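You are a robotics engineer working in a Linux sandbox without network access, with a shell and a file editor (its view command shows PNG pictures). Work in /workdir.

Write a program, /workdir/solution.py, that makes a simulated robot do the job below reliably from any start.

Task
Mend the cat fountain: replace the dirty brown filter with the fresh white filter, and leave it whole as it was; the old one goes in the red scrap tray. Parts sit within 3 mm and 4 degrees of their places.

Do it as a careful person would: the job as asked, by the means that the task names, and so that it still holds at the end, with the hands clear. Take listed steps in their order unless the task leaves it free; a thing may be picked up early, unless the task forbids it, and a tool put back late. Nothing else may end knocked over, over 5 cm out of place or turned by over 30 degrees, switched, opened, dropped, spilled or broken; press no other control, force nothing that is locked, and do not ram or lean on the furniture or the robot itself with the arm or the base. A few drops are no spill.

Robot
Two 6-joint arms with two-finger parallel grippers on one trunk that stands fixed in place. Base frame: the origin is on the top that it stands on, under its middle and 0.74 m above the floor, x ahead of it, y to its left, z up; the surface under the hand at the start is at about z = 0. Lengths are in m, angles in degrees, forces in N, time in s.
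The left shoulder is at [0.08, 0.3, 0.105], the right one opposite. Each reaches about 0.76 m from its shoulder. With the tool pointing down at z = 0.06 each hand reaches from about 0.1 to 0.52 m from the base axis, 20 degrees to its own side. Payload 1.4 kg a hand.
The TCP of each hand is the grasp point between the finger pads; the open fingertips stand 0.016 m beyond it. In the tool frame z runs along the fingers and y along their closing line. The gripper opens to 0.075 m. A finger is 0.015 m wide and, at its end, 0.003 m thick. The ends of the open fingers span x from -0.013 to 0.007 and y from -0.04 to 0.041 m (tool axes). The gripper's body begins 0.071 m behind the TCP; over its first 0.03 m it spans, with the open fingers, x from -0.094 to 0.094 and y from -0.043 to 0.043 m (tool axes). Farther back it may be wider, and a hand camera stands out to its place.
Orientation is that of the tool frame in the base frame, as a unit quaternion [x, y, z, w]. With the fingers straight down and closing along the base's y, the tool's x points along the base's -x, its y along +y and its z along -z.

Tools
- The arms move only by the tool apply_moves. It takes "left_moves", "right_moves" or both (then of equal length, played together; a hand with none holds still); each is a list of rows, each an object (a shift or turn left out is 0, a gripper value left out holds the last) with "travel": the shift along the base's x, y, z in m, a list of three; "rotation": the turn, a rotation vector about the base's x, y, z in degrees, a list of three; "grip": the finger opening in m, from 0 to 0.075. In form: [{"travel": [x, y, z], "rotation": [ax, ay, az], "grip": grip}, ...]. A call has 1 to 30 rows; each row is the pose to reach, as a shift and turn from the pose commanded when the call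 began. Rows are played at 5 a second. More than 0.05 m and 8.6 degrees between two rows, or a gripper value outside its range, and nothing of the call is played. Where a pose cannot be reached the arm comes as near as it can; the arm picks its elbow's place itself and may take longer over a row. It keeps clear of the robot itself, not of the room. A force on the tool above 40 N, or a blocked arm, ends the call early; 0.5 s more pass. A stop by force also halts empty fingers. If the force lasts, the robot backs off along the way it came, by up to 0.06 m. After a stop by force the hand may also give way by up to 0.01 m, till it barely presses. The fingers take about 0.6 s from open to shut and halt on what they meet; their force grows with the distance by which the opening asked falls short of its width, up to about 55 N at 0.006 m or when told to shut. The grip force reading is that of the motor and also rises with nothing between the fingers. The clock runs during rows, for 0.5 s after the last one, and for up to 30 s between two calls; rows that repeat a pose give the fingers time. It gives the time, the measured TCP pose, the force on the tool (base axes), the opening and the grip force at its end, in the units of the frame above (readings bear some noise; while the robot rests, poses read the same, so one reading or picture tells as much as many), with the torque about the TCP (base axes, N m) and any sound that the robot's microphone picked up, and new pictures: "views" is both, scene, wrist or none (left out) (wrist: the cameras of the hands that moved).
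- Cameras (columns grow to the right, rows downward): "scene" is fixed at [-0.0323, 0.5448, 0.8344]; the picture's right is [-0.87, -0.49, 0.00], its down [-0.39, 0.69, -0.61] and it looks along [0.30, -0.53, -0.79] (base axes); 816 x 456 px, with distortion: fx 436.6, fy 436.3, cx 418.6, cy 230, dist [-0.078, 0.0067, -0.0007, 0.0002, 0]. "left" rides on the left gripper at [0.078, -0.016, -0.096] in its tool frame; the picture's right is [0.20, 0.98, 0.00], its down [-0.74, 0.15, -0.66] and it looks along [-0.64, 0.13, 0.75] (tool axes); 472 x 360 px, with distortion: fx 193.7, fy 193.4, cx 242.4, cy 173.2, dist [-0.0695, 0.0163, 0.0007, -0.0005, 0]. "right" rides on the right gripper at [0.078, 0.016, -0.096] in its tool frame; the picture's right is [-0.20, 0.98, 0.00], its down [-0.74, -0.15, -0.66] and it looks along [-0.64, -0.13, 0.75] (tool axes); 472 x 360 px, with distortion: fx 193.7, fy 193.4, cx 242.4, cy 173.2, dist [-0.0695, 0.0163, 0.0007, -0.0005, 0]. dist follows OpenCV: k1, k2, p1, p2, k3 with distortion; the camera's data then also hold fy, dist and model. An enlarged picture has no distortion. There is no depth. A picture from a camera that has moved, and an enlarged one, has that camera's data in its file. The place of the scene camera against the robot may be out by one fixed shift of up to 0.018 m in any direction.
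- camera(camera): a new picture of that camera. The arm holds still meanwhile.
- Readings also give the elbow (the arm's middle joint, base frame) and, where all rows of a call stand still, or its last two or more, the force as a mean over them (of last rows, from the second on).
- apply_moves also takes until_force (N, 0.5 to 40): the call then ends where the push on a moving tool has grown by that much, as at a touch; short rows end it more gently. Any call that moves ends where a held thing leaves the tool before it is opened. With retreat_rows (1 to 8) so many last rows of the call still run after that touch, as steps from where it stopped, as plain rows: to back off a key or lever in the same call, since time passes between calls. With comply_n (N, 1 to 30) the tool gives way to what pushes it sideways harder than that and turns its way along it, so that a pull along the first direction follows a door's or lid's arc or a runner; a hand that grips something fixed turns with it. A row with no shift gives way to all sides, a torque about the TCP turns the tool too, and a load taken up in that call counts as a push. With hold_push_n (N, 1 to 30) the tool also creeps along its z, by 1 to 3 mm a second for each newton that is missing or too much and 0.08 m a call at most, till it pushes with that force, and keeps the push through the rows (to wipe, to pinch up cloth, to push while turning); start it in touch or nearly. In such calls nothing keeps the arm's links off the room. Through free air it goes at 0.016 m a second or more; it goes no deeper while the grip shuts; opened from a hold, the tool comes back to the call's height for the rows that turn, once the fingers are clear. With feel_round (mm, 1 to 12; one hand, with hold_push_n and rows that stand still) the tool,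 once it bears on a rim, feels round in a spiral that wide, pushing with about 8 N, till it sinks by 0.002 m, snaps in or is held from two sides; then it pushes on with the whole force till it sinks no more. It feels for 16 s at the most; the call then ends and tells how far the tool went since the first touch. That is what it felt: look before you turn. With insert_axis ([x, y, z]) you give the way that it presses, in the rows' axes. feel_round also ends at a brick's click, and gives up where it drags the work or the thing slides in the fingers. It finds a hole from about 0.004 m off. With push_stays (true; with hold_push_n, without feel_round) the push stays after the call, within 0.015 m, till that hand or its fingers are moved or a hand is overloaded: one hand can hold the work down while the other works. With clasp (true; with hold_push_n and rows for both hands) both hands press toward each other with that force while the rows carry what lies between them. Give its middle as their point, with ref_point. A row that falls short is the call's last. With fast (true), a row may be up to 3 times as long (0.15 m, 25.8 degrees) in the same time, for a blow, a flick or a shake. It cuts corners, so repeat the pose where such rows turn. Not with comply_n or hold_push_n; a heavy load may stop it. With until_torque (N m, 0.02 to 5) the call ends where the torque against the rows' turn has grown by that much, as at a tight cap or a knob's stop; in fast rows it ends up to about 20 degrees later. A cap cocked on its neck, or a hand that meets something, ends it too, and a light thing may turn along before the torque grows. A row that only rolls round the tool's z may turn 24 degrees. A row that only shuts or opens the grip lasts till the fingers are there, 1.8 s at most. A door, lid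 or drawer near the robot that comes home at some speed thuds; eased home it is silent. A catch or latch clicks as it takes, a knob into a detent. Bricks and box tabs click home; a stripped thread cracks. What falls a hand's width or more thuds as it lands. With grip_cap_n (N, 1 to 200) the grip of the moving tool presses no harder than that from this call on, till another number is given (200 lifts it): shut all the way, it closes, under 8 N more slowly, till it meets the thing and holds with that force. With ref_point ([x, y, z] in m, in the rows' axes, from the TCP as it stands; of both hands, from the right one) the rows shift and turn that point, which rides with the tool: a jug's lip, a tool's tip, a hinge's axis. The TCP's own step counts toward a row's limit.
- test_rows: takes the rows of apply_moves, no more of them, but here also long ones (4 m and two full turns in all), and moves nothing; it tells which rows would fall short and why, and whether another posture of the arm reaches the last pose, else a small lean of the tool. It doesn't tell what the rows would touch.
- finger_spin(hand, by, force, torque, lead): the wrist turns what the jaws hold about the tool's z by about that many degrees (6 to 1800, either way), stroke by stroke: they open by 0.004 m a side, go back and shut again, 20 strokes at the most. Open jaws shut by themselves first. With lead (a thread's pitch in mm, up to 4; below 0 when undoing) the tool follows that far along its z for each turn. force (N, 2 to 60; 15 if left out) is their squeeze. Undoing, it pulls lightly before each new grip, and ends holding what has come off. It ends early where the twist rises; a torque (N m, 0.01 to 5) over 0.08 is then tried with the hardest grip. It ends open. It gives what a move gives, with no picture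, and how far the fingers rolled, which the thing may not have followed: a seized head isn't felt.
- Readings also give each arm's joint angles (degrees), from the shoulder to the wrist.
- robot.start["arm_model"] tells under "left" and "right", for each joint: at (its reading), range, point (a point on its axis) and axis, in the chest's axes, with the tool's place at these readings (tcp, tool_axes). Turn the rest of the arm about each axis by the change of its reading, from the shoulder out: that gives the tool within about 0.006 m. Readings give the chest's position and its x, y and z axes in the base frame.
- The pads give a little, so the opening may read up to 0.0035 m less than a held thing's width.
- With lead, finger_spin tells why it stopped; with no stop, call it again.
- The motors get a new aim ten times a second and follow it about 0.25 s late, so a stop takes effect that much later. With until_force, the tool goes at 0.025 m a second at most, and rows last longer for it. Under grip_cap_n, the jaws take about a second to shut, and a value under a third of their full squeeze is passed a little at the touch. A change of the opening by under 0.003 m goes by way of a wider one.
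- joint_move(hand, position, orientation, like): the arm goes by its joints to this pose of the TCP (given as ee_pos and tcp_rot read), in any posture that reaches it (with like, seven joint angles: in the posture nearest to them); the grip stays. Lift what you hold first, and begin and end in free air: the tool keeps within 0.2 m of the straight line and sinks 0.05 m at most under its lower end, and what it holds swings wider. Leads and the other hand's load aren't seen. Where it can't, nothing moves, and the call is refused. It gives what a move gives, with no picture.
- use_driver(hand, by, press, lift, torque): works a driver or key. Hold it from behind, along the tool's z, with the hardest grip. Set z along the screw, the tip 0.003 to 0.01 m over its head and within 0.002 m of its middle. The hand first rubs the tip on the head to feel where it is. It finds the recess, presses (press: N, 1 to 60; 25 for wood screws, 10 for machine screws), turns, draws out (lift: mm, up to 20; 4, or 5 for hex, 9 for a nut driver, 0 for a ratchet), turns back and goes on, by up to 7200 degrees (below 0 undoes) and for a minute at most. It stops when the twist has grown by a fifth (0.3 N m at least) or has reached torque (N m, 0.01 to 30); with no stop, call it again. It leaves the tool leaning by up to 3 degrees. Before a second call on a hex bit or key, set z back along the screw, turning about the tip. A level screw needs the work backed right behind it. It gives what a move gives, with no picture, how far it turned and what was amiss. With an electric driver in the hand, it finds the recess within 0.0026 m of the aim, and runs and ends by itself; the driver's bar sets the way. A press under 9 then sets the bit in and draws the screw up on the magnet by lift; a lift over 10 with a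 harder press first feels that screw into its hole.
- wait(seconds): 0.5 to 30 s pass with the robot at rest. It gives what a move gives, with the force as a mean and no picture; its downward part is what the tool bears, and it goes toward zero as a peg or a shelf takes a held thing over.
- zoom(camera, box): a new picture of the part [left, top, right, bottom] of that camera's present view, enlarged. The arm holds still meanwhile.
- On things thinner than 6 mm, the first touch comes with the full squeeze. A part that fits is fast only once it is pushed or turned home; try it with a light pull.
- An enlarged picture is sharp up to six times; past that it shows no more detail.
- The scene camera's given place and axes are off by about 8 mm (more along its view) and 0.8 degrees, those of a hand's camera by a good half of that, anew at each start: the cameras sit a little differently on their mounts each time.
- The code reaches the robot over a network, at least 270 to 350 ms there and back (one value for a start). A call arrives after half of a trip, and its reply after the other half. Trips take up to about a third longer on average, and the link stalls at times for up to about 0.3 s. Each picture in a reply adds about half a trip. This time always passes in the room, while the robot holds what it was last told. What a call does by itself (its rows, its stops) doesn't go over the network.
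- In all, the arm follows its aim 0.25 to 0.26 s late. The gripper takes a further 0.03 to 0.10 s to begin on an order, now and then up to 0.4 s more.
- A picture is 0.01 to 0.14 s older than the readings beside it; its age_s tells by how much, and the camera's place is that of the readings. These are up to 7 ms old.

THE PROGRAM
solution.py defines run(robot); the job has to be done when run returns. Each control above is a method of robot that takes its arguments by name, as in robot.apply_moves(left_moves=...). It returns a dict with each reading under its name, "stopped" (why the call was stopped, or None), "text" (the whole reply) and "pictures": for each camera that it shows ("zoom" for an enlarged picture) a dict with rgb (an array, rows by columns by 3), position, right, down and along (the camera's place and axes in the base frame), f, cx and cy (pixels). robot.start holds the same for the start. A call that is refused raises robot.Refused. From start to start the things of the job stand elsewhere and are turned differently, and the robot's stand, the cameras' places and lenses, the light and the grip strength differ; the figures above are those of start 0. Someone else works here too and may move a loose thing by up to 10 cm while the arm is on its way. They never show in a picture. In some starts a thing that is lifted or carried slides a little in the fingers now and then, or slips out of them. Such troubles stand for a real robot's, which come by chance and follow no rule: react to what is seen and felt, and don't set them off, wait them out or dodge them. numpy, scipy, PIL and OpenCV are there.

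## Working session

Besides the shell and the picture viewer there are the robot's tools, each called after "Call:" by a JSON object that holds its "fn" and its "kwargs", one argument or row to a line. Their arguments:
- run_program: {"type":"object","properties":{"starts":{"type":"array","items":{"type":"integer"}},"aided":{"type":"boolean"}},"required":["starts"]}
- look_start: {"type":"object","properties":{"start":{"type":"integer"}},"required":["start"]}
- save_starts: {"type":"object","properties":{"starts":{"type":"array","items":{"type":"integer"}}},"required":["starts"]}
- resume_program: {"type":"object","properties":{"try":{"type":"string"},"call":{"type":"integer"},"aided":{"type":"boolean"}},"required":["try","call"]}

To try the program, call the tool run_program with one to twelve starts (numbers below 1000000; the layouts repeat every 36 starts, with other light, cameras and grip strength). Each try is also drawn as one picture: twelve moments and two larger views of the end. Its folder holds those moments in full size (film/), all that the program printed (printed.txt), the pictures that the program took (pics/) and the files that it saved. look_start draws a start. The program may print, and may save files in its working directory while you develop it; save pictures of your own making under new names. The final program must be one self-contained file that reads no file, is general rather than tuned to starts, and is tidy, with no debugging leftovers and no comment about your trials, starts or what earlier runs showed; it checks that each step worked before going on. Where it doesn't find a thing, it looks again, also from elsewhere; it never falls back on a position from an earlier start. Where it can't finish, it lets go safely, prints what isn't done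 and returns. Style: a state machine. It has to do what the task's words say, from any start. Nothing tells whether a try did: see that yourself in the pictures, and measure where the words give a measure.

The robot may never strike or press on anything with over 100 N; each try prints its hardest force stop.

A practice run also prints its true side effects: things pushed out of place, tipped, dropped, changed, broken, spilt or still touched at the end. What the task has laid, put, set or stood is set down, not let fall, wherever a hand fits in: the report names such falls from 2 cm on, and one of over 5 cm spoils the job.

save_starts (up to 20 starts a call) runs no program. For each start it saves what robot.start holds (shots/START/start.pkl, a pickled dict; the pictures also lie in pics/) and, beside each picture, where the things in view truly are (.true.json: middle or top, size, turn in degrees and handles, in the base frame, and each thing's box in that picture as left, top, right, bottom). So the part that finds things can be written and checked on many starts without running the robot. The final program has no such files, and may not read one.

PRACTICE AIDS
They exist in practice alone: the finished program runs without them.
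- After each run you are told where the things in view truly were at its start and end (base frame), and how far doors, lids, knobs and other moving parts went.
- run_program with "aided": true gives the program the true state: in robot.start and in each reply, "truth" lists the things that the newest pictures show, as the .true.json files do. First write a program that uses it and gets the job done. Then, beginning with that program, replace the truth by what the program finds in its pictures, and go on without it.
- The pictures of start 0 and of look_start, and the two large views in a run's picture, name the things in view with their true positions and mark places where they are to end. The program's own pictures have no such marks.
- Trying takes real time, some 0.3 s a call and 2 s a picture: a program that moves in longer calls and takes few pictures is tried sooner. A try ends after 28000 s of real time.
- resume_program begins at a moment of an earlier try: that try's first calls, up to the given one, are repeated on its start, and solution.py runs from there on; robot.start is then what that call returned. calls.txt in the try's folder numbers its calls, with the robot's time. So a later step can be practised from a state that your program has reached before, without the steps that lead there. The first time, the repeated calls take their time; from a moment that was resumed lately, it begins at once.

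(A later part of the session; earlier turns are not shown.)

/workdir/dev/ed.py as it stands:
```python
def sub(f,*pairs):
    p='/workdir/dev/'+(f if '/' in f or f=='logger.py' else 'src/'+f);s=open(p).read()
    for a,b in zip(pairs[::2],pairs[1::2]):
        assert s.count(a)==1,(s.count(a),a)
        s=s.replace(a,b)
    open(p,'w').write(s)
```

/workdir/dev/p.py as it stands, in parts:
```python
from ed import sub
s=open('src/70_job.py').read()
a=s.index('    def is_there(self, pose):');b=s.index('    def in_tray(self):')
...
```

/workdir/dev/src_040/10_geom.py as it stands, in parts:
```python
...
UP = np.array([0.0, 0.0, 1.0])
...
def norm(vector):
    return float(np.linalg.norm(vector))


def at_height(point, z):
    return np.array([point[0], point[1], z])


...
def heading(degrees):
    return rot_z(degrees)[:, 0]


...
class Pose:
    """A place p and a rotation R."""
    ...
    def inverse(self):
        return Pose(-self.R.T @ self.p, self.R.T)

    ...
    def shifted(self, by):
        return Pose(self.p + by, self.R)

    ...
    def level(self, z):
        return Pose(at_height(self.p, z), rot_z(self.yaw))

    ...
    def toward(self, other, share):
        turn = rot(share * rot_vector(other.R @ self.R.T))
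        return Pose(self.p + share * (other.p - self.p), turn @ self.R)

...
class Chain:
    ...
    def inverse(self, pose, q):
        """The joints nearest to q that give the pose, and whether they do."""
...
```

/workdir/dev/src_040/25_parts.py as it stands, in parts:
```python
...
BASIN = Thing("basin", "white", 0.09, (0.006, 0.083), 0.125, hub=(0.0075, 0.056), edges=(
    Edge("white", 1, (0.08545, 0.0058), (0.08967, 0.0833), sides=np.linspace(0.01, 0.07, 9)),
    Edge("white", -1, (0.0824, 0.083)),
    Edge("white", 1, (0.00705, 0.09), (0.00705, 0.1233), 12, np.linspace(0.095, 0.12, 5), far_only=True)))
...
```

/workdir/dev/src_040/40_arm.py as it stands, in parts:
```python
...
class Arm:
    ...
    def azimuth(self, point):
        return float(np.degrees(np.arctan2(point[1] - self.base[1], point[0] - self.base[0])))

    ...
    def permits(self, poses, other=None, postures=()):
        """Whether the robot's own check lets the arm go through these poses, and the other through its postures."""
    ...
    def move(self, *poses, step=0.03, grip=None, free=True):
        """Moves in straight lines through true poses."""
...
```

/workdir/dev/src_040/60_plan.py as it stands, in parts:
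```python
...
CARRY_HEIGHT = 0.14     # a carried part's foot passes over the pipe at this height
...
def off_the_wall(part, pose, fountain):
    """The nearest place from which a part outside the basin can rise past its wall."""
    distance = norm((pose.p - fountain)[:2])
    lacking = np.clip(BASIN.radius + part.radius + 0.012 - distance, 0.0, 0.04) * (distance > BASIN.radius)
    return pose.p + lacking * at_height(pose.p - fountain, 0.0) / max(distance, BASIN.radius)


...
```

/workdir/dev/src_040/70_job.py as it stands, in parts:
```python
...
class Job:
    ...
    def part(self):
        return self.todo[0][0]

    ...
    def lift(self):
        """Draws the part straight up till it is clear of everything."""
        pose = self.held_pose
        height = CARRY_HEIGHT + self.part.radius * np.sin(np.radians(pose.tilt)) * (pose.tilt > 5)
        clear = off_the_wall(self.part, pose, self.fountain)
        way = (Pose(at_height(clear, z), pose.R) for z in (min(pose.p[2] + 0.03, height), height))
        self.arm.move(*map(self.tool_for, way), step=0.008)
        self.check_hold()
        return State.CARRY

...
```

```bash
cd /workdir; cat dev/src/40_arm.py dev/src/60_plan.py
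```

```text
# ---------------------------------------------------------------- arms

OPEN = 0.075
TIP_CORNER = np.array([0.0035, 0.0, 0.016])     # tool axes: between the fingertips' corners that the camera sees
FINGERS = np.array([[0.0, y, z] for y in (-0.05, 0.05) for z in (-0.005, 0.035)])
PINCH = np.array([0.0, 0.0, 0.010])             # the point between the fingers by which parts are held
HAND = np.array([[x, y, z]                      # points of the hand; its fingers flare on the side away from the camera
                 for far, near, z in ((-0.04, 0.015, -0.01), (-0.062, 0.02, -0.03), (-0.092, 0.025, -0.05),
                                      (-0.094, 0.094, -0.08))
                 for x, y in product(np.linspace(far, near, 9), np.linspace(-0.044, 0.044, 5))])
DEAD_BAND = np.array([0.34, 0.85, 0.52, 0.62, 0.68, 0.58])   # degrees that friction holds each joint back
TRAVEL_HEIGHT = 0.19                            # the empty hand passes over the whole fountain at this height
LOOKOUTS = (0, -55, 55, 100)                    # directions in which a hand looks over the table; > 0 is its own side


class Trouble(Exception):
    """Something didn't go as it should."""


class Arm:
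    """One arm with its camera. Its poses are true ones: the readings corrected by the calibration."""

    def __init__(self, robot, side):
        self.robot, self.side = robot, side
        start = robot.start
        self.chain = Chain(start["arm_model"][side], np.array(start["chest position"]))
        self.base = at_height(self.chain.points[0], 0.0)
        self.errors = np.zeros(12)          # joint offsets (degrees), camera shift (mm) and turn (degrees)
        self.q = self.chain.zero
        self.take(start)
        self.q_command = self.q
        self.heard = ""
        self.sag = np.zeros(6)              # the middle of each joint's dead band
        self.lens = View(start["pictures"][side])
        self.mount = self.reading.inverse() @ self.lens.pose

    def take(self, reply):
        """Takes the readings of a reply."""
        side = self.side
        self.reading = Pose(reply[side + "_ee_pos"], Rotation.from_quat(reply[side + "_tcp_rot"]).as_matrix())
        self.q = self.chain.inverse(self.reading, self.q)[0]
        self.opening = reply[side + "_gripper_width"]

    @property
    def pose(self):
        return self.chain.forward(self.q + self.errors[:6])

    def camera_pose(self, q, errors):
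        mount = Pose(self.mount.p + 1e-3 * errors[6:9], rot(np.radians(errors[9:])) @ self.mount.R)
        return self.chain.forward(q + errors[:6]) @ mount

    def azimuth(self, point):
        return float(np.degrees(np.arctan2(point[1] - self.base[1], point[0] - self.base[0])))

    def radius(self, point):
        return norm(point[:2] - self.base[:2])

    def within(self, point, near, far):
        """The nearest point whose distance from the arm's base lies between the two."""
        return at_height(self.base + np.clip(self.radius(point), near, far) * heading(self.azimuth(point)), point[2])

    def stance(self, point, lean, spin=0.0):
        """The tool at a point, its fingers leaning away from the arm's base, then turned about the vertical."""
        return Pose(point, rot_z(self.azimuth(point) + spin) @ rot([0, -np.radians(lean), 0]) @ np.diag([-1, 1, -1]))

    def easy_stance(self, point, least=15.0, spin=0.0):
        """The stance with the smallest lean that the arm reaches, or None."""
        stances = (self.stance(point, lean, spin) for lean in np.arange(least, least + 30, 2))
        return next((stance for stance in stances if self.joints(stance)[1]), None)

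    def lookout(self, direction):
        return self.easy_stance(self.base + 0.18 * heading(direction * np.sign(self.base[1])) + 0.21 * UP)

    def joints(self, pose, near=None):
        """The readings that give a true pose, and whether they are well within reach."""
        if near is None:
            near = np.array([self.azimuth(pose.p) * self.chain.axes[0, 2], 0, 100, 60, 90, 0])
        q, found = self.chain.inverse(pose, near + self.errors[:6])
        q = q - self.errors[:6]
        low, high = self.chain.limits.T
        return q, found and bool((q > low + 4).all() and (q < high - 4).all() and q[2] > 28)

    def balls(self, q):
        """Middles and radii of balls that enclose the arm from the elbow on."""
        tool, joints, _ = self.chain.frames(q)
        hand = tool.apply([[0, 0.05, -0.08], [0, -0.05, -0.08], self.mount.p, [0, 0, 0]])
        return np.vstack([joints[2:], joints[2:4].mean(0), hand]), np.array([0.07] * 5 + [0.05] * 3 + [0.04])

    def clearance(self, pose, other, postures):
        """The least gap between this arm at a pose and the other arm in any of its postures."""
        middles, radii = self.balls(self.joints(pose)[0])
        return min((np.linalg.norm(middles[:, None] - others, axis=-1) - radii[:, None] - other_radii).min()
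                   for others, other_radii in map(other.balls, postures))

    def row(self, q):
        last, pose = self.chain.forward(self.q_command), self.chain.forward(q)
        return {"travel": (pose.p - last.p).tolist(), "rotation": np.degrees(rot_vector(pose.R @ last.R.T)).tolist()}

    def permits(self, poses, other=None, postures=()):
        """Whether the robot's own check lets the arm go through these poses, and the other through its postures."""
        moves = {}
        for arm, path in ((self, [self.joints(pose)[0] for pose in poses]), (other, postures)):
            if path:
                stages = np.linspace([arm.q, *path[:-1]], path, 6, axis=1)[:, 1:].reshape(-1, 6)
                moves[arm.side + "_moves"] = [arm.row(q) for q in stages]
        return "every row is in reach" in self.robot.test_rows(**moves)["text"]

    def send(self, commands, grip=None):
        """Plays a list of joint commands."""
        stages = []
        for last, q in zip([self.q_command, *commands], commands):
            a, b = self.chain.forward(last), self.chain.forward(q)
            count = int(max(norm(b.p - a.p) / 0.043, a.angle_to(b) / 7.5)) + 1
            stages += list(np.linspace(last, q, count + 1)[1:])
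        for first in range(0, len(stages), 30):
            batch = stages[first:first + 30]
            rows = [self.row(q) for q in batch]
            if grip is not None:
                rows[0]["grip"] = float(np.clip(grip, 0.0, OPEN))
            reply = self.robot.apply_moves(**{self.side + "_moves": rows})
            self.take(reply)
            self.heard += str(reply.get("heard", ""))
            self.q_command = batch[-1]
            if reply["stopped"]:
                self.q_command, self.sag = self.q, np.zeros(6)
            elif "out of reach" in reply["text"]:       # the command then stays where the arm has got to
                self.q_command = self.q + np.clip(batch[-1] - self.q, self.sag - DEAD_BAND, self.sag + DEAD_BAND)
            if reply["stopped"] or norm(self.reading.p - self.chain.forward(batch[-1]).p) > 0.05:
                raise Trouble(f"the {self.side} arm was stopped ({reply['stopped'] or 'it fell short'})")

    def play(self, path, grip=None, free=True):
        """Runs through a list of joint readings, each joint's command leading by its dead band.
        A move in free air also shows where the middle of each dead band lies."""
        lead = np.clip((self.q_command - self.q - self.sag) / DEAD_BAND, -1, 1)
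        commands, before = [], self.q
        for last, q in zip([before, *path], path):
            lead = np.clip(lead + (q - last) / 0.06, -1, 1)
            commands.append(np.clip(q + self.sag + lead * DEAD_BAND, *self.chain.limits.T))
        self.send(commands + commands[-1:], grip)
        if free:
            lag = self.q_command - self.q
            followed = (np.abs(self.q - before) > 0.25) & (np.abs(lead) == 1)
            self.sag = self.sag + 0.35 * followed * (lag - lead * DEAD_BAND - self.sag)
            self.sag = np.clip(self.sag, lag - 1.15 * DEAD_BAND, lag + 1.15 * DEAD_BAND)

    def move(self, *poses, step=0.03, grip=None, free=True):
        """Moves in straight lines through true poses."""
        path = [self.q]
        for last, pose in zip([self.pose, *poses], poses):
            count = int(max(norm(pose.p - last.p) / step, last.angle_to(pose) / 4.5)) + 1
            for i in range(count):
                path.append(self.joints(last.toward(pose, (i + 1) / count), path[-1])[0])
        if norm(self.chain.forward(path[-1] + self.errors[:6]).p - poses[-1].p) > 0.002:
            raise Trouble(f"the {self.side} arm doesn't reach so far")
        self.play(path[1:], grip, free)

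    def raised(self, pose, height):
        """The pose at that height at least, drawn in toward the base if the arm is too short for it."""
        point = at_height(pose.p, max(pose.p[2], height))
        poses = [Pose(self.within(point, 0.0, self.radius(point) - pull), pose.R) for pull in np.arange(0, 0.1, 0.01)]
        return next((each for each in poses if self.joints(each)[1]), poses[0])

    def travel(self, goal, height=TRAVEL_HEIGHT, grip=None):
        """Goes up to a height, over to the goal without cutting close by the arm's base, and down."""
        if self.pose.tilt < 115:
            self.swing(self.lookout(0))
        here = self.pose
        if norm(goal.p - here.p) < 0.008 and here.angle_to(goal) < 2 and grip is None:
            return
        start, end = self.raised(here, height), self.raised(goal, height)
        near = min(0.21, self.radius(start.p), self.radius(end.p))
        way = [start.toward(end, share) for share in np.linspace(0, 1, int(norm(end.p - start.p) / 0.056) + 2)]
        self.move(*[Pose(self.within(pose.p, near, np.inf), pose.R) for pose in way], goal, grip=grip)

    def swing(self, goal, grip=None):
        """Goes to a pose by turning all joints evenly."""
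        self.play(list(np.linspace(self.q, self.joints(goal)[0], 20)[1:]), grip)

    def go_home(self):
        self.travel(self.lookout(0))

    def settle(self, pose, within=0.001):
        for _ in range(4):
            if norm(self.pose.p - pose.p) < within:
                break
            self.move(pose, step=0.01)

    def lower(self, goal, stage=0.012):
        """Sinks to a pose in short stages, and no farther once something bears the tool, which then stalls and lags
        more than friction explains. The soft joints keep the push small. Returns whether it met something."""
        start = self.pose
        count = int(norm(goal.p - start.p) / stage) + 1
        for i in range(count):
            aim, before = start.toward(goal, (i + 1) / count), self.pose.p[2]
            self.move(aim, step=0.004, free=False)
            stalled = before - self.pose.p[2] < 0.5 * (start.p[2] - goal.p[2]) / count
            if stalled and self.pose.p[2] - aim.p[2] > max(0.007, 0.075 * self.radius(aim.p) ** 2):
                return True
        return False

    def relax(self):
        """Takes the push off what the tool bears on."""
        self.play([self.q], free=False)

    def grip(self, opening):
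        self.send([self.q_command] * 5, opening)

    def look(self, points=None):
        """A new picture of the hand's camera, enlarged to the points if there are any."""
        self.lens.pose = self.camera_pose(self.q, self.errors)
        if points is None:
            picture = self.robot.camera(camera=self.side)["pictures"][self.side]
        else:
            pixels = np.clip(self.lens.project(points), 0, self.lens.size - 1)
            middle, span = (pixels.max(0) + pixels.min(0)) / 2, np.ptp(pixels, axis=0) + 10
            half = np.clip((span / self.lens.size).max(), 1 / 6, 1) * self.lens.size / 2
            middle = np.clip(middle, half, self.lens.size - half)
            box = [int(round(value)) for value in np.r_[middle - half, middle + half]]
            picture = self.robot.zoom(camera=self.side, box=box)["pictures"]["zoom"]
        view = View(picture)
        self.q = self.chain.inverse(view.pose @ self.mount.inverse(), self.q)[0]
        view.pose = self.camera_pose(self.q, self.errors)
        return view


# ---------------------------------------------------------------- planning

CARRY_HEIGHT = 0.14     # a carried part's foot passes over the pipe at this height
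ASIDE, IN_TRAY, ON_PIPE = "aside", "into the tray", "onto the pipe"


def gripping(arm, part, pose, lean, spin):
    """The tool's pose that holds the part by its hub, tilted as the part is."""
    pinch = pose.apply(part.grip * UP)
    R = pose.R @ rot_z(-pose.yaw) @ arm.stance(pinch, lean, spin).R
    return Pose(pinch - R @ PINCH, R)


def keeps_clear(tool, fountain):
    """Whether the hand stays off the table, the basin's wall and the dish's edge."""
    hand = tool.apply(HAND) - fountain
    on_wall = (np.abs(np.hypot(*hand[:, :2].T) - BASIN.radius + 0.005) < 0.014) & (hand[:, 2] < 0.1)
    return hand[:, 2].min() > 0.003 and not on_wall.any()


def off_the_wall(part, pose, fountain):
    """The nearest place from which a part outside the basin can rise past its wall."""
    distance = norm((pose.p - fountain)[:2])
    lacking = np.clip(BASIN.radius + part.radius + 0.012 - distance, 0.0, 0.04) * (distance > BASIN.radius)
    return pose.p + lacking * at_height(pose.p - fountain, 0.0) / max(distance, BASIN.radius)


def plan_grip(arm, part, pose, goal, fountain, destination):
    """The easiest way for the arm to take the part from its pose to the goal, or None: the part's pose in the
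    tool's axes, and the goal, turned as it suits (on the pipe by the part's period, elsewhere any way)."""
    @lru_cache(maxsize=None)
    def fits(end, lean, spin, margin):
        low, high = (gripping(arm, part, each, lean, spin) for each in (end, end.level(CARRY_HEIGHT)))
        if not (keeps_clear(low, fountain) and arm.joints(high)[1] and arm.joints(low)[1]):
            return False
        return arm.permits([high, low, low.shifted(-margin * heading(arm.azimuth(low.p)))])

    turn_free, leans = destination != ON_PIPE, (15, 11, 19, 7, 23, 27, 31) + (37, 43) * (destination == ASIDE)
    swing = arm.azimuth(goal.p) - arm.azimuth(pose.p)
    first, step = (swing, 10.0) if turn_free else (wrap(goal.yaw - pose.yaw), part.period)
    options = []
    for lean, spin, periods in product(leans, range(-60, 61, 10), range(-9, 10)):
        turn = first + periods * step
        goal_spin = 5 * round(wrap(spin + turn - swing) / 5)
        if abs(goal_spin) <= 60:
            unlike_before = periods != 0 and part is not FRESH_FILTER and not turn_free
            cost = abs(lean - 15) + 0.15 * abs(spin) + 0.25 * abs(goal_spin) + 20 * unlike_before
            options.append((cost, lean, spin, goal_spin, turn))
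    for margin, (_, lean, spin, goal_spin, turn) in product((0.025, 0.008), sorted(options)):
        if fits(pose, lean, spin, margin) and fits(goal, lean, goal_spin, margin):
            return gripping(arm, part, pose, lean, spin).inverse() @ pose, Pose(goal.p, rot_z(pose.yaw + turn))
    return None


def drawn_back(tool, by=0.04):
    return tool @ Pose(-by * UP)


def spare_grips(part):
    """The part's poses in the tool's axes when the daisy is held by its stem or a filter by its rim, and that width."""
    if part is DAISY:
        pinches, width = [Pose(0.005 * UP, rot([0.0, -np.radians(lean), 0.0])) for lean in (15, 25, 35, 45)], 0.021
    else:
        pinches, width = [Pose([0.054, 0.0, 0.006], rot([0.0, -np.pi / 2, 0.0])).turned(a) for a in (90, -90)], 0.012
    tools = (Pose(np.zeros(3), rot_z(turn)) @ pinch @ Pose(-PINCH) for pinch in pinches for turn in range(0, 360, 15))
    return [tool.inverse() for tool in tools], width


def plan_pick_up(arm, part, pose, fountain):
    """How the arm takes a part that lies on edge or upside down, or None: the part's pose in the tool's axes,
    and its pose when lifted."""
    def fits(each):
        tool = each @ in_hand.inverse()
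        return keeps_clear(tool, fountain) and arm.joints(tool)[1] and arm.joints(drawn_back(tool))[1]

    clear, easy = off_the_wall(part, pose, fountain), arm.stance(pose.p, 15)
    outward = np.cross(heading(arm.azimuth(pose.p)), UP)
    for in_hand in sorted(spare_grips(part)[0], key=lambda each: easy.angle_to(pose @ each.inverse())):
        if (pose @ in_hand.inverse()).tilt > 120 and fits(pose):
            tipped = (Pose(at_height(clear, 0.0), rot(angle * outward) @ pose.R) for angle in np.arange(0, 0.9, 0.1))
            highs = (each.shifted((CARRY_HEIGHT - part.bounds(each, 0.0)[:, 2].min()) * UP) for each in tipped)
            high = next(filter(fits, highs), None)
            low = pose @ in_hand.inverse()
            nearer = low.shifted(-0.02 * heading(arm.azimuth(pose.p)))
            if high and arm.permits([high @ in_hand.inverse(), low, nearer, drawn_back(nearer)]):
                return in_hand, high
    return None


def plan_meeting(giver, in_hand, taker, hold):
    """The part's pose in which one hand offers its hub to the other, and by how much the taker's hold
    (the part's pose in its tool's axes) is turned round the hub; or None."""
    middle, options = (giver.base + taker.base) / 2 + [0.24, 0.0, 0.3], []
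    for lean, spin, roll in product(range(45, 106, 15), range(-45, 46, 15), range(-90, 91, 30)):
        tool = giver.stance(middle, lean, spin).turned(roll)
        for turn in range(0, 360, 30) if giver.joints(tool)[1] else ():
            taking = (tool @ in_hand).turned(turn) @ hold.inverse()
            strains = giver.stance(middle, 70).angle_to(tool), taker.stance(middle, 60).angle_to(taking)
            options.append((np.hypot(*strains), tool, taking, turn))
    for _, tool, taking, turn in sorted(options, key=lambda option: option[0])[:500]:
        gap = np.linalg.norm(tool.apply(HAND)[:, None] - taking.apply(HAND), axis=-1).min()
        path = [drawn_back(taking, 0.06), taking]
        if gap > 0.016 and all(taker.joints(each)[1] for each in path):
            if taker.permits(path, giver, [giver.joints(tool)[0]] * 2):
                return tool @ in_hand, -turn
    return None


def watch_pose(arm, fountain, other, postures):
    """Where the arm's camera best sees the basin and a part over it from the side, past its own fingers,
    while it stays clear of the other arm in the given postures."""
    sights, outward, options = BASIN.bounds(Pose(fountain), 0.0), np.sign(arm.base[1]), []
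    for distance, turn in product((0.17, 0.2, 0.23, 0.27), range(-40, 81, 20)):
        point = fountain - distance * heading(arm.azimuth(fountain) - outward * turn) + 0.26 * UP
        for lean, spin, roll in product(range(19, 56, 4), (0, 30), range(-45, 91, 15)):
            pose = arm.stance(arm.within(point, 0.15, 0.42), lean, -outward * spin).turned(outward * roll)
            arm.lens.pose = pose @ arm.mount
            pixels = arm.lens.project(sights) / arm.lens.size
            astray = np.abs(pixels - np.clip(pixels, 0.02, [0.98, 0.42])).max()
            awkward = 0.3 * abs(turn - 5) + abs(lean - 35) + 0.3 * spin + 0.2 * abs(roll)
            if astray < 0.2:
                options.append((400 * astray + 100 * distance + awkward, (distance, turn), pose))
    barred = set()
    for _, place, pose in sorted(options, key=lambda option: option[0]):
        if place not in barred and arm.joints(pose)[1] and arm.clearance(pose, other, postures) > 0.035:
            if arm.permits([pose.shifted([0.0, -0.012 * outward, 0.0])] * len(postures), other, postures):
                return pose
            barred.add(place)
    raise Trouble(f"the {arm.side} hand finds no room to watch the basin")


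def parking_spot(arm, part, room, fountain):
    """The best place on bare table for the part, or None. The dish gets the first choice."""
    from_base, from_fountain = TABLE - arm.base, TABLE - fountain
    radius, distance = np.linalg.norm(from_base, axis=-1), np.linalg.norm(from_fountain, axis=-1)
    past_fountain = np.abs(np.cross(unit(from_base), fountain - arm.base)[..., 2]) < 0.17
    usable = (radius > 0.235) & (radius < 0.43) & (distance > 0.24) & (from_base[..., 0] > 0) & ~past_fountain
    cost = 0.3 * distance + np.abs(radius - 0.29) + 2 * np.maximum(from_fountain[..., 0] - 0.03, 0)
    for each in (DISH, part):
        spare = room - each.radius
        merit = np.where(usable & (spare > 0.025), 4 * np.minimum(spare, 0.06) - cost, -np.inf)
        spot = TABLE[np.unravel_index(merit.argmax(), merit.shape)] if merit.max() > -np.inf else None
        if each is part:
            return spot
        if spot is not None:
            room = np.minimum(room, np.linalg.norm(TABLE - spot, axis=-1) - each.radius - 0.025)
```

```bash
cd /workdir; cat dev/src/10_geom.py dev/src/25_parts.py; cat dev/inj.sh dev/mk.sh; ls runs/041_start7; tail -30 runs/041_start7/calls.txt | cut -c1-200
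```

```text
"""Mends the cat fountain.

The daisy and the dish are lifted off the basin's pipe and laid aside, the dirty filter goes into the scrap tray,
and the fresh filter, the dish and the daisy are threaded back on. Things are found by colour and measured by
fitting their outlines to the pictures of the hands' cameras; `Job` is the state machine that does the work.
"""
from collections import Counter
from contextlib import suppress
from dataclasses import dataclass, replace
from enum import Enum
from functools import lru_cache
from itertools import product

import cv2
import numpy as np
from scipy import ndimage
from scipy.optimize import least_squares
from scipy.spatial.transform import Rotation

UP = np.array([0.0, 0.0, 1.0])
SIDES = ("left", "right")


# ---------------------------------------------------------------- geometry

def rot(vector):
    """Rotation matrix of a rotation vector in radians."""
    return cv2.Rodrigues(np.asarray(vector, float))[0]


def rot_z(degrees):
    return rot([0.0, 0.0, np.radians(degrees)])


def rot_vector(matrix):
    return Rotation.from_matrix(matrix).as_rotvec()


def unit(vector):
    return vector / np.linalg.norm(vector, axis=-1, keepdims=True)


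def norm(vector):
    return float(np.linalg.norm(vector))


def at_height(point, z):
    return np.array([point[0], point[1], z])


def wrap(angle, period=360.0):
    return (angle + period / 2) % period - period / 2


def heading(degrees):
    return rot_z(degrees)[:, 0]


def ring(radius, z, angles):
    return np.stack([radius * np.cos(angles), radius * np.sin(angles), z + 0 * angles], -1)


class Pose:
    """A place p and a rotation R."""

    def __init__(self, p, R=None):
        self.p = np.array(p, float)
        self.R = np.eye(3) if R is None else np.array(R, float)

    def __matmul__(self, other):
        return Pose(self.p + self.R @ other.p, self.R @ other.R)

    def inverse(self):
        return Pose(-self.R.T @ self.p, self.R.T)

    def apply(self, points):
        return np.asarray(points) @ self.R.T + self.p

    def shifted(self, by):
        return Pose(self.p + by, self.R)

    def turned(self, degrees):
        """Turned about its own z axis."""
        return Pose(self.p, self.R @ rot_z(degrees))

    def level(self, z):
        return Pose(at_height(self.p, z), rot_z(self.yaw))

    def angle_to(self, other):
        return float(np.degrees(norm(rot_vector(other.R @ self.R.T))))

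    def toward(self, other, share):
        turn = rot(share * rot_vector(other.R @ self.R.T))
        return Pose(self.p + share * (other.p - self.p), turn @ self.R)

    @property
    def tilt(self):
        return float(np.degrees(np.arccos(np.clip(self.R[2, 2], -1, 1))))

    @property
    def yaw(self):
        return float(np.degrees(np.arctan2(self.R[1, 0] - self.R[0, 1], self.R[0, 0] + self.R[1, 1])))


class Chain:
    """The kinematics of one arm, in the degrees of its six joints."""

    JOINTS = [0, 1, 3, 4, 5, 6]

    def __init__(self, model, chest):
        self.zero = np.array(model["at"])[self.JOINTS]
        self.limits = np.array(model["range"])[self.JOINTS]
        self.points = np.array(model["point"])[self.JOINTS] + chest
        self.axes = unit(np.array(model["axis"])[self.JOINTS])
        axes = Rotation.from_matrix(np.array(model["tool_axes"]).T).as_matrix()
        self.tool = Pose(np.array(model["tcp"]) + chest, axes)

    def frames(self, q):
        """The tool's pose, and a point and the axis of each joint."""
        R, t, points, axes = np.eye(3), np.zeros(3), [], []
        for point, axis, angle in zip(self.points, self.axes, np.radians(q - self.zero)):
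            points.append(R @ point + t)
            axes.append(R @ axis)
            turn = rot(axis * angle)
            t, R = t + R @ (point - turn @ point), R @ turn
        return Pose(t, R) @ self.tool, np.array(points), np.array(axes)

    def forward(self, q):
        return self.frames(q)[0]

    def jacobian(self, q):
        """Shift and turn of the tool for a radian of each joint."""
        tool, points, axes = self.frames(q)
        return tool, np.cross(axes, tool.p - points).T, axes.T

    def inverse(self, pose, q):
        """The joints nearest to q that give the pose, and whether they do."""
        q = np.array(q, float)
        for _ in range(40):
            tool, shift, turn = self.jacobian(q)
            miss = np.r_[pose.p - tool.p, 0.2 * rot_vector(pose.R @ tool.R.T)]
            if norm(miss) < 2e-5:
                return q, True
            J = np.vstack([shift, 0.2 * turn])
            step = np.degrees(np.linalg.solve(J.T @ J + 1e-5 * np.eye(6), J.T @ miss))
            q += step * min(1.0, 20.0 / np.abs(step).max())
        return q, False


# ---------------------------------------------------------------- the things and their shapes

class Edge:
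    """An edge round a thing's axis, given as (radius, height); the colour's contrast falls outward if sign > 0.

    A wall has a foot and a top. From above it shows its foot where it faces the camera, else its top, and at the
    heights of `sides` its two flanks. `shape` scales the radius by the angle.
    """

    def __init__(self, colour, sign, foot, top=None, count=72, sides=None, shape=np.ones_like, far_only=False):
        self.colour, self.sign, self.foot, self.top = colour, sign, foot, top or foot
        self.sides, self.shape, self.far_only = sides, shape, far_only
        self.angles = (np.arange(count) + 0.5) * 2 * np.pi / count

    def points(self, eye):
        """Points, tangents and outward directions in the thing's axes, seen from the eye."""
        (r0, z0), (r1, z1) = self.foot, self.top
        a, flare = self.angles, (r1 - r0) / max(z1 - z0, 1e-6)
        line = ring(self.shape(a), 0.0, a)
        tangents = unit(ring(self.shape(a + 0.01), 0.0, a + 0.01) - ring(self.shape(a - 0.01), 0.0, a - 0.01))
        outward = np.cross(tangents, UP)
        facing = (((eye - line * r0 - z0 * UP) * (outward - flare * UP)).sum(1) > 0) ^ (eye[2] < 0)
        points = np.where(facing[:, None], line * r0 + z0 * UP, line * r1 + z1 * UP)
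        if self.far_only:
            points, tangents, outward = points[~facing], tangents[~facing], outward[~facing]
        reach = (r0 + flare * (eye[2] - z0)) / max(norm(eye[:2]), 1e-6)
        if self.sides is not None and abs(reach) < 0.95:
            heights = np.tile(self.sides, 2)
            a = np.arctan2(eye[1], eye[0]) + np.repeat([-1, 1], len(self.sides)) * np.arccos(reach)
            points = np.vstack([points, ring(r0 + flare * (heights - z0), heights, a)])
            tangents = np.vstack([tangents, ring(flare, 1.0, a)])
            outward = np.vstack([outward, ring(1.0, 0.0, a)])
        return points, tangents, outward


@dataclass(frozen=True, eq=False)
class Thing:
    """A thing's shape in its own axes, z up from its foot."""
    name: str
    colour: str
    radius: float
    body: tuple                 # between these heights it has about that radius
    height: float
    edges: tuple = ()
    edges_below: tuple = ()     # those that it shows when upside down
    patch: tuple = None         # radius and two heights of what has that colour, if it isn't the body
    hub: tuple = (0.0, 0.0)     # radius and lower end of what stands up in its middle
    period: float = 360.0       # it looks the same after this turn
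    seat: float = 0.0           # height of its foot in the whole fountain
    bore: float = 0.0           # height of its bore's mouth
    grip: float = 0.0           # height at which it is held; 0 for what isn't handled
    width: float = 0.0          # the opening that holds it

    def bounds(self, pose, margin):
        around = np.radians(np.arange(0, 360, 15))
        return pose.apply(np.vstack([ring(self.radius + margin, z, around) for z in (0.0, self.body[1])]
                                    + [(self.height + margin) * UP]))

    def in_shade(self):
        """As it looks when its wall lies in shade, so that its top edge is its outline."""
        wall, *others = self.edges
        return replace(self, edges=(Edge(wall.colour, wall.sign, wall.top), *others))

    def covers(self, pose):
        return [Cover(pose, self.radius + 0.004, self.body[0] - 0.003, self.body[1] + 0.003),
                Cover(pose, self.hub[0] + 0.003, 0.0, self.height + 0.003)]


def petals(angles):
    return 1 - 0.169 * np.abs(wrap(angles, np.pi / 4) / (np.pi / 8)) ** 3.2


def tray_sides(angles):
    return (np.abs(np.cos(angles)) ** 10 + np.abs(np.sin(angles) * 19 / 17) ** 10) ** -0.1


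FILTER_SHAPE = dict(radius=0.063, body=(0.0, 0.012), height=0.026, hub=(0.017, 0.01), period=60.0, seat=0.056,
                    grip=0.0215, width=0.0305)
PETALS = Edge("white", 1, (0.037, 0.0152), (0.037, 0.0172), 96, shape=petals)

BASIN = Thing("basin", "white", 0.09, (0.006, 0.083), 0.125, hub=(0.0075, 0.056), edges=(
    Edge("white", 1, (0.08545, 0.0058), (0.08967, 0.0833), sides=np.linspace(0.01, 0.07, 9)),
    Edge("white", -1, (0.0824, 0.083)),
    Edge("white", 1, (0.00705, 0.09), (0.00705, 0.1233), 12, np.linspace(0.095, 0.12, 5), far_only=True)))
DIRTY_FILTER = Thing("dirty filter", "brown", **FILTER_SHAPE, edges=(
    Edge("brown", 1, (0.0628, 0.0005), (0.0628, 0.012)),
    Edge("light", -1, (0.0596, 0.012)),
    Edge("light", -1, (0.0075, 0.0256), count=12)))
FRESH_FILTER = Thing("fresh filter", "white", **FILTER_SHAPE, edges=(
    Edge("white", 1, (0.0628, 0.0005), (0.0628, 0.012)),
    Edge("light", -1, (0.0603, 0.012), far_only=True),
    Edge("light", -1, (0.0075, 0.0256), count=12)))
DISH = Thing("dish", "blue", 0.091, (0.004, 0.014), 0.029, hub=(0.019, 0.009), period=20.0, seat=0.08, bore=0.005,
             grip=0.0185, width=0.0386)
DAISY = Thing("daisy", "yellow", 0.036, (0.015, 0.018), 0.036, patch=(0.0146, 0.024, 0.032), hub=(0.0155, 0.017),
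              period=45.0, seat=0.112, grip=0.026, width=0.0275, edges=(
    PETALS,
    Edge("yellow", 1, (0.0146, 0.0173), (0.0146, 0.0317), 32, np.linspace(0.02, 0.028, 4)),
    Edge("light", -1, (0.0037, 0.036), count=12)), edges_below=(
    PETALS,
    Edge("green", 1, (0.011, 0.0), (0.011, 0.015), 32, np.linspace(0.003, 0.012, 4)),
    Edge("light", -1, (0.0073, 0.0), count=16)))
TRAY = Thing("tray", "red", 0.092, (0.004, 0.022), 0.025, period=180.0, edges=(
    Edge("red", 1, (0.093, 0.002), (0.095, 0.024), 192, shape=tray_sides),))

DAISY_STEM = replace(DAISY, colour="green", patch=(0.011, 0.024, 0.034))    # as it lies upside down
FILTERS = (DIRTY_FILTER, FRESH_FILTER)
DISH_HOLES = (0.0548, 0.009)    # radius and height of the ring of holes
TRAY_FLOOR = 0.004
#!/bin/bash
# dev build with slip injection: inj.sh SEED STEPS_EXPR [extra]
cd /workdir; dev/mk.sh >/dev/null
python3 - "$1" "$2" "$3" <<'P'
import sys
s=open('/workdir/solution.py').read()
s=s.replace('#INJ',"INJECT = dict(seed=%s, steps=lambda rng: %s, range=dict(dai=(0.01,0.13),dis=(0.01,0.17),dir=(0.01,0.14),fre=(0.01,0.14)))\n%s"%tuple(sys.argv[1:4]))
open('/workdir/solution.py','w').write(s)
P
python3 -m py_compile solution.py
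#!/bin/bash
cd /workdir; if [ "$1" = final ]; then cat dev/src/*.py > solution.py; else cat dev/src/*.py dev/logger.py > solution.py; fi
python3 -m py_compile solution.py && wc -l solution.py; python3 -m pyflakes solution.py 2>/dev/null
calls.txt
film
film.png
log.pkl
log.txt
pics
printed.txt
solution.py
147 242.5 s apply_moves
148 244.4 s apply_moves
149 246.2 s apply_moves
150 248.1 s apply_moves
151 250.0 s apply_moves
152 251.8 s apply_moves
153 253.7 s apply_moves
154 255.0 s apply_moves
155 256.2 s apply_moves
156 257.5 s apply_moves
157 258.8 s apply_moves
158 259.1 s zoom
159 261.2 s apply_moves
160 262.9 s apply_moves
161 264.6 s apply_moves
162 265.8 s apply_moves
163 267.1 s apply_moves
164 268.4 s apply_moves
165 269.6 s apply_moves
166 270.0 s zoom
167 272.5 s apply_moves
168 274.9 s apply_moves
169 276.4 s apply_moves
170 277.6 s apply_moves
171 278.7 s apply_moves
172 279.9 s apply_moves
173 280.9 s apply_moves
174 282.1 s apply_moves
175 284.2 s apply_moves
176 287.7 s apply_moves
```

View /workdir/runs/041_start7/film.png

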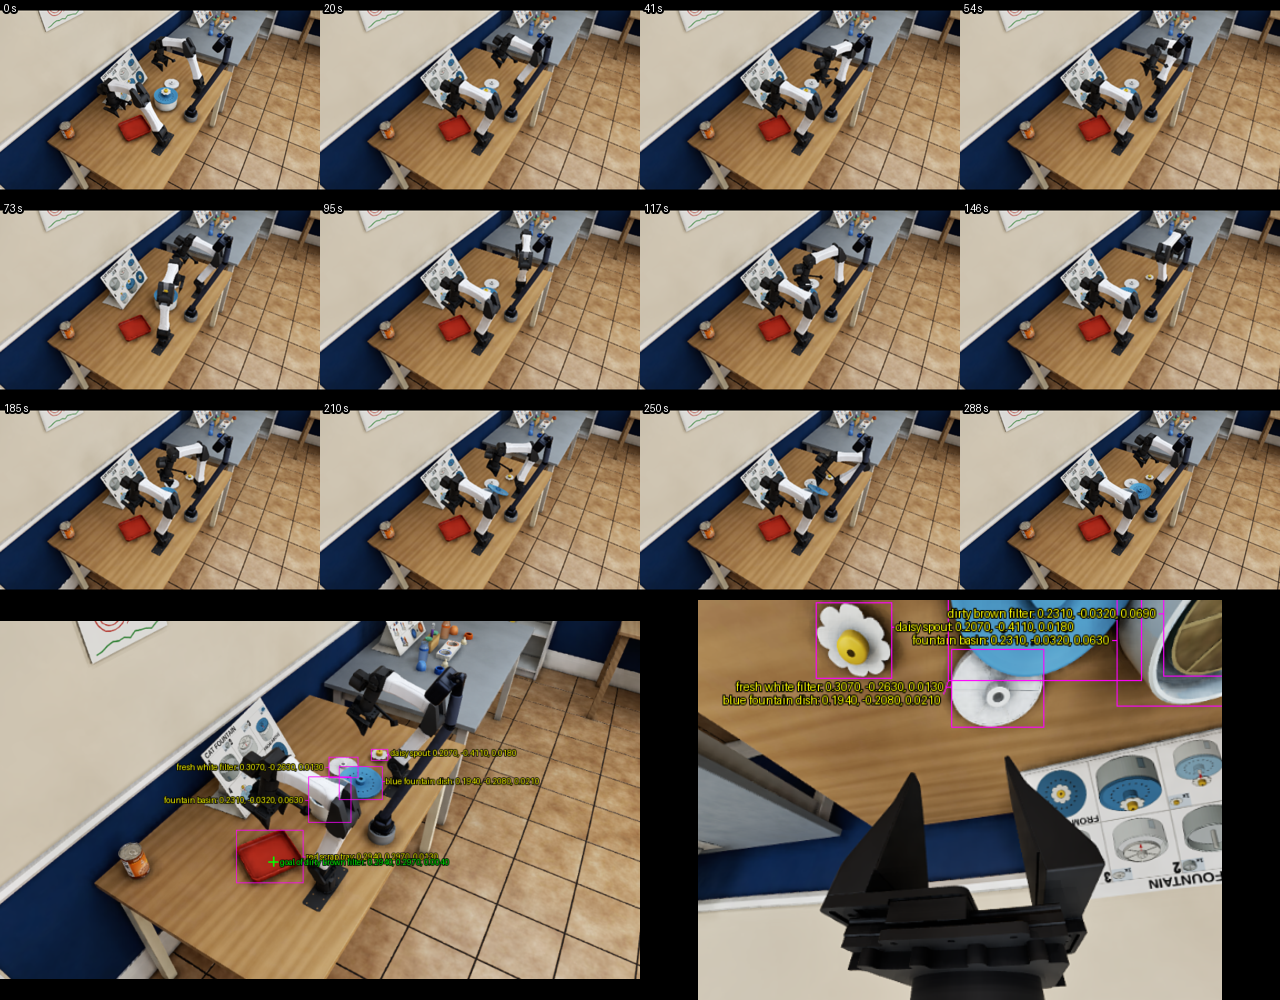

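```bash
cd /workdir; cat dev/logger.py; ls runs/041_start7/film
```

```text
# ================================================================ development only
import pickle, traceback
np.set_printoptions(suppress=True, linewidth=200, precision=1)
LOG = []; OUT = open('log.txt', 'w'); CTX = dict(state='', truth={}, calls=0, time=0)
def say(*a): print(*a, file=OUT, flush=True)
def ps(p): return 'None' if not p else '%s tilt %.1f yaw %.1f' % (p.p * 1e3, p.tilt, p.yaw)
TN = {'basin': 'fountain basin', 'dish': 'blue fountain dish', 'daisy': 'daisy spout', 'fresh filter': 'fresh white filter', 'dirty filter': 'dirty brown filter', 'tray': 'red scrap tray'}
def tr(name):
    t = CTX['truth'].get(TN[name])
    return '' if not t else '  [true %s z %s tilt %s yaw %s]' % ([round(1e3 * c) for c in t['centre'][:2]], round(1e3 * t['foot_top_z'][0]), t['tilt'], t['yaw'])
class Spy:
    def __init__(self, robot): self.r = robot; self.start = robot.start; self.Refused = robot.Refused
    def __getattr__(self, name):
        def call(**k):
            r = getattr(self.r, name)(**k); CTX['calls'] += 1; CTX['time'] = r.get('time_s', CTX['time'])
            if 'truth' in r and name in ('camera', 'zoom'): CTX['truth'] = {t['name']: t for t in r['truth'] if 'centre' in t}
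            odd = [l for l in r['text'].split('\n') if not l.startswith(('left_', 'right_', 'chest', 'time', 'head pan', 'left joints allow', 'right joints allow'))]
            if name == 'apply_moves' and (r.get('stopped') or odd): say('   !!', name, r.get('stopped'), '|', ' / '.join(odd)[:400], '|', r.get('heard'))
            if name == 'apply_moves' and CTX['state'] == 'press': say('   force', [r[k[:-5] + 'ft_force'] for k in k], [r[k[:-5] + 'ee_pos'] for k in k])
            if name == 'test_rows' and 'every row' not in r['text']: say('   test:', r['text'][:200])
            return r
        return call
_look = Arm.look
def look(self, points=None):
    v = _look(self, points); v.n = len(LOG); t = self.pose
    LOG.append(dict(tag='%d %s' % (v.n, CTX['state']), side=self.side, rgb=cv2.imencode('.png', v.rgb.astype(np.uint8))[1].ravel(), K=v.K, dist=v.dist, p=v.pose.p, R=v.pose.R, tp=t.p, tR=t.R, w=self.opening, truth=CTX['truth'], fits=[], zoom=points is not None))
    return v
Arm.look = look
_measure = measure
def measure(view, thing, guess, rough=False, covers=(), turned=True):
    p = _measure(view, thing, guess, rough, covers, turned)
    LOG[view.n]['fits'].append(dict(name=thing.name, guess=(guess.p, guess.R), rough=rough, covers=[(c.pose.p, c.pose.R, c.radius, c.low, c.high) for c in covers], pose=p and (p.p, p.R)))
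    say('   #%d %s %s%s: %s%s%s' % (view.n, LOG[view.n]['side'][0], thing.name, '~' * rough, ps(p), ' d=%s' % ((p.p - guess.p) * 1e3) if p else ' guess %s' % (guess.p * 1e3), tr(thing.name)))
    return p
def _wrap(cls, name, show):
    f = getattr(cls, name)
    def g(self, *a, **k):
        r = f(self, *a, **k); say(show(self, a, r)); return r
    setattr(cls, name, g)
def _state(name):
    f = getattr(Job, name)
    def g(self):
        CTX['state'] = name
        say('%s %s  call %d t=%.0f' % (name.upper(), self.todo and (self.part.name, self.destination), CTX['calls'], CTX['time']))
        if name == 'plan' and len(self.todo) <= STOP_AT: return State.DONE
        try: return f(self)
        except Exception as e: say('  TROUBLE', repr(e)); raise
    setattr(Job, name, g)
for s in State:
    if s is not State.DONE: _state(s.name.lower())
_wrap(Calibration, 'add_dish', lambda s, a, r: '   cal %s %s worst %.1f' % (a[0].side, a[0].errors, np.abs(s.misses(np.concatenate([x.errors for x in s.arms]))).max()))
_wrap(Calibration, 'add_tips', lambda s, a, r: '   tips %s %s' % (a[0].side, a[0].errors[6:9]))
_wrap(Job, 'on_pipe_axis', lambda s, a, r: '  => %s' % ps(r))
_lower = Arm.lower; _move = Arm.move; LAG = []
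def move(self, *a, **k):
    _move(self, *a, **k); LAG.append(round(1e3 * (self.pose.p[2] - a[-1].p[2]), 1))
def lower(self, goal, *a):
    LAG.clear(); r = _lower(self, goal, *a); say('   lower r=%.2f: %s off %s lags %s' % (self.radius(goal.p), r, (self.pose.p - goal.p) * 1e3, list(map(float, LAG)))); return r
Arm.move, Arm.lower = move, lower
_watch = watch_pose
def watch_pose(arm, fountain, other, postures):
    r = _watch(arm, fountain, other, postures); say('   watch', arm.side, (r.p - fountain) * 100, 'gap %.3f' % arm.clearance(r, other, postures)); return r
_wrap(Arm, 'grip', lambda s, a, r: '   grip %.4f -> %.4f' % (a[0], s.opening))
_plan = plan_grip
def plan_grip(arm, part, pose, goal, *a):
    r = _plan(arm, part, pose, goal, *a)
    say('   plan', arm.side, r and ('lean %.0f' % (180 - r[0].tilt), ps(r[1]), 'r %.2f %.2f' % (arm.radius(pose.p), arm.radius(goal.p))))
    return r
_turn = plan_pick_up; _meet = plan_meeting
def plan_pick_up(arm, part, pose, *a):
    r = _turn(arm, part, pose, *a); say('   pick plan', arm.side, r and ('tool tilt %.0f' % (180 - (pose @ r[0].inverse()).tilt), 'in hand %.0f' % r[0].tilt, ps(r[1]))); return r
def plan_meeting(*a):
    r = _meet(*a); say('   meeting', r and (ps(r[0]), r[0].R[:, 2], r[1])); return r
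INJECT = None; STOP_AT = -1
#INJ
def arm_injection(job, spy):
    """opens the fingers once in chosen steps, where the part is a chosen distance from the fountain's axis"""
    import zlib
    rng = np.random.default_rng(zlib.crc32(np.asarray(spy.start['pictures']['scene']['rgb']).tobytes()) + INJECT['seed'])
    plan = {n: rng.uniform(*INJECT['range'][STEPS[6 - n][0].name[:3]]) for n in INJECT['steps'](rng)}
    if INJECT.get('stop'): globals()['STOP_AT'] = min(plan) - 1
    say('injections', plan); real = spy.r.apply_moves
    def apply_moves(**k):
        key = job.arm.side + '_moves'; n = len(job.todo)
        if job.holding and n in plan and CTX['state'] in ('carry', 'aim') and key in k and job.todo[0] in STEPS:
            rows = k[key]; d = [norm((job.held_pose.p + r['travel'] - job.fountain)[:2]) for r in rows]
            for i in range(len(rows) - 1):
                if min(d[i:i + 2]) <= plan[n] <= max(d[i:i + 2]):
                    t = (plan[n] - d[i]) / (d[i + 1] - d[i]); j = max(i + int(round(t)) - 1, 0)
                    rows[j]['grip'] = job.part.width + 0.008
                    rows += [dict(rows[-1]) for _ in range(min(30, j + 6) - len(rows))]
                    if j + 4 >= len(rows): del rows[j]['grip']; break
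                    rows[j + 4]['grip'] = 0.0
                    say('  INJECT', job.part.name, 'd=%.3f' % plan.pop(n)); break
        return real(**k)
    class Wrapped:
        def __getattr__(s, name): return apply_moves if name == 'apply_moves' else getattr(robot_, name)
    robot_ = spy.r; spy.r = Wrapped()
def run(robot):
    try:
        spy = Spy(robot); job = Job(spy)
        if INJECT: arm_injection(job, spy)
        job.run()
    except Exception: say(traceback.format_exc()); raise
    finally: say('END call %d t=%.0f pictures %d' % (CTX['calls'], CTX['time'], len(LOG))); pickle.dump(LOG, open('log.pkl', 'wb'))
00_0s.png
01_20s.png
02_41s.png
03_54s.png
04_73s.png
05_95s.png
06_117s.png
07_146s.png
08_185s.png
09_210s.png
10_250s.png
11_288s.png
```

```bash
cd /workdir/dev; cat ed.py; python3 - <<'P'
from ed import sub
sub('src/60_plan.py', '''def plan_grip(arm, part, pose, goal, fountain, destination):''', '''def way_up(part, pose, fountain):
    """The part's poses as it is lifted. Over the basin it keeps its tilt till it is clear of the pipe;
    elsewhere it leaves the basin's wall and turns level as it rises."""
    clear = Pose(off_the_wall(part, pose, fountain), pose.R)
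    top = clear.level(CARRY_HEIGHT)
    if norm((pose.p - fountain)[:2]) < BASIN.radius:
        top = Pose(top.p + part.radius * np.sin(np.radians(pose.tilt)) * (pose.tilt > 5) * UP, pose.R)
    return clear.toward(top, 0.3), top


def plan_grip(arm, part, pose, goal, fountain, destination):''')
sub('src/60_plan.py', '''        return arm.permits([high, low, low.shifted(-margin * heading(arm.azimuth(low.p)))])
''', '''        rising = [each @ end.inverse() @ low for each in way_up(part, end, fountain)]
        return arm.permits([high, low, low.shifted(-margin * heading(arm.azimuth(low.p))), *rising])
''')
sub('src/70_job.py', '''        """Draws the part straight up till it is clear of everything."""
        pose = self.held_pose
        height = CARRY_HEIGHT + self.part.radius * np.sin(np.radians(pose.tilt)) * (pose.tilt > 5)
        clear = off_the_wall(self.part, pose, self.fountain)
        way = (Pose(at_height(clear, z), pose.R) for z in (min(pose.p[2] + 0.03, height), height))
        self.arm.move(*map(self.tool_for, way), step=0.008)
''', '''        """Draws the part up till it is clear of everything."""
        self.arm.move(*map(self.tool_for, way_up(self.part, self.held_pose, self.fountain)), step=0.008)
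''')
P
diff -r src src_040; cat inj_report.py
```

```text
def sub(f,*pairs):
    p='/workdir/dev/'+(f if '/' in f or f=='logger.py' else 'src/'+f);s=open(p).read()
    for a,b in zip(pairs[::2],pairs[1::2]):
        assert s.count(a)==1,(s.count(a),a)
        s=s.replace(a,b)
    open(p,'w').write(s)
diff -r src/60_plan.py src_040/60_plan.py
30,39d29
< def way_up(part, pose, fountain):
<     """The part's poses as it is lifted. Over the basin it keeps its tilt till it is clear of the pipe;
<     elsewhere it leaves the basin's wall and turns level as it rises."""
<     clear = Pose(off_the_wall(part, pose, fountain), pose.R)
<     top = clear.level(CARRY_HEIGHT)
<     if norm((pose.p - fountain)[:2]) < BASIN.radius:
<         top = Pose(top.p + part.radius * np.sin(np.radians(pose.tilt)) * (pose.tilt > 5) * UP, pose.R)
<     return clear.toward(top, 0.3), top
< 
< 
48,49c38
<         rising = [each @ end.inverse() @ low for each in way_up(part, end, fountain)]
<         return arm.permits([high, low, low.shifted(-margin * heading(arm.azimuth(low.p))), *rising])
---
>         return arm.permits([high, low, low.shifted(-margin * heading(arm.azimuth(low.p)))])
diff -r src/70_job.py src_040/70_job.py
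318,319c318,323
<         """Draws the part up till it is clear of everything."""
<         self.arm.move(*map(self.tool_for, way_up(self.part, self.held_pose, self.fountain)), step=0.008)
---
>         """Draws the part straight up till it is clear of everything."""
>         pose = self.held_pose
>         height = CARRY_HEIGHT + self.part.radius * np.sin(np.radians(pose.tilt)) * (pose.tilt > 5)
>         clear = off_the_wall(self.part, pose, self.fountain)
>         way = (Pose(at_height(clear, z), pose.R) for z in (min(pose.p[2] + 0.03, height), height))
>         self.arm.move(*map(self.tool_for, way), step=0.008)
import sys,glob,re,os
for r in sorted(glob.glob('/workdir/runs/%s*'%sys.argv[1])):
    T=open(r+'/log.txt').read().split('\n');out=[]
    for i,l in enumerate(T):
        if 'INJECT' in l or ('left the tool' in l and 'TROUBLE' in l):
            j=next((k for k in range(i,len(T)) if T[k].startswith('FIND')),None)
            if j is None: out.append(l.strip()+' (no find)');continue
            e=next(k for k in range(j+1,len(T)) if T[k][:1].isupper())
            m=[x for x in T[j:e] if '[true' in x]
            f=[x for x in m if 'None' not in x]
            out.append('%s -> %s %s %s'%(l.strip()[7:] if 'INJECT' in l else 'REAL',m and m[-1][m[-1].index('[true'):],m and m[0].split()[0]+'-'+m[-1].split()[0],'found '+re.search(r': (\[.*?) d=',f[-1]).group(1) if f else 'NOT FOUND'))
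    p=open(r+'/printed.txt').read().strip().split('\n')
    print(os.path.basename(r),'|',p[-1][:60]);[print('    ',o) for o in out]
```

```bash
cd /workdir/dev; ./inj.sh 11 "[5]" "INJECT['stop']=1; MOST_TROUBLES=4; INJECT['range'].update(dis=(0.085,0.15))"
```

```text
(no output)
```

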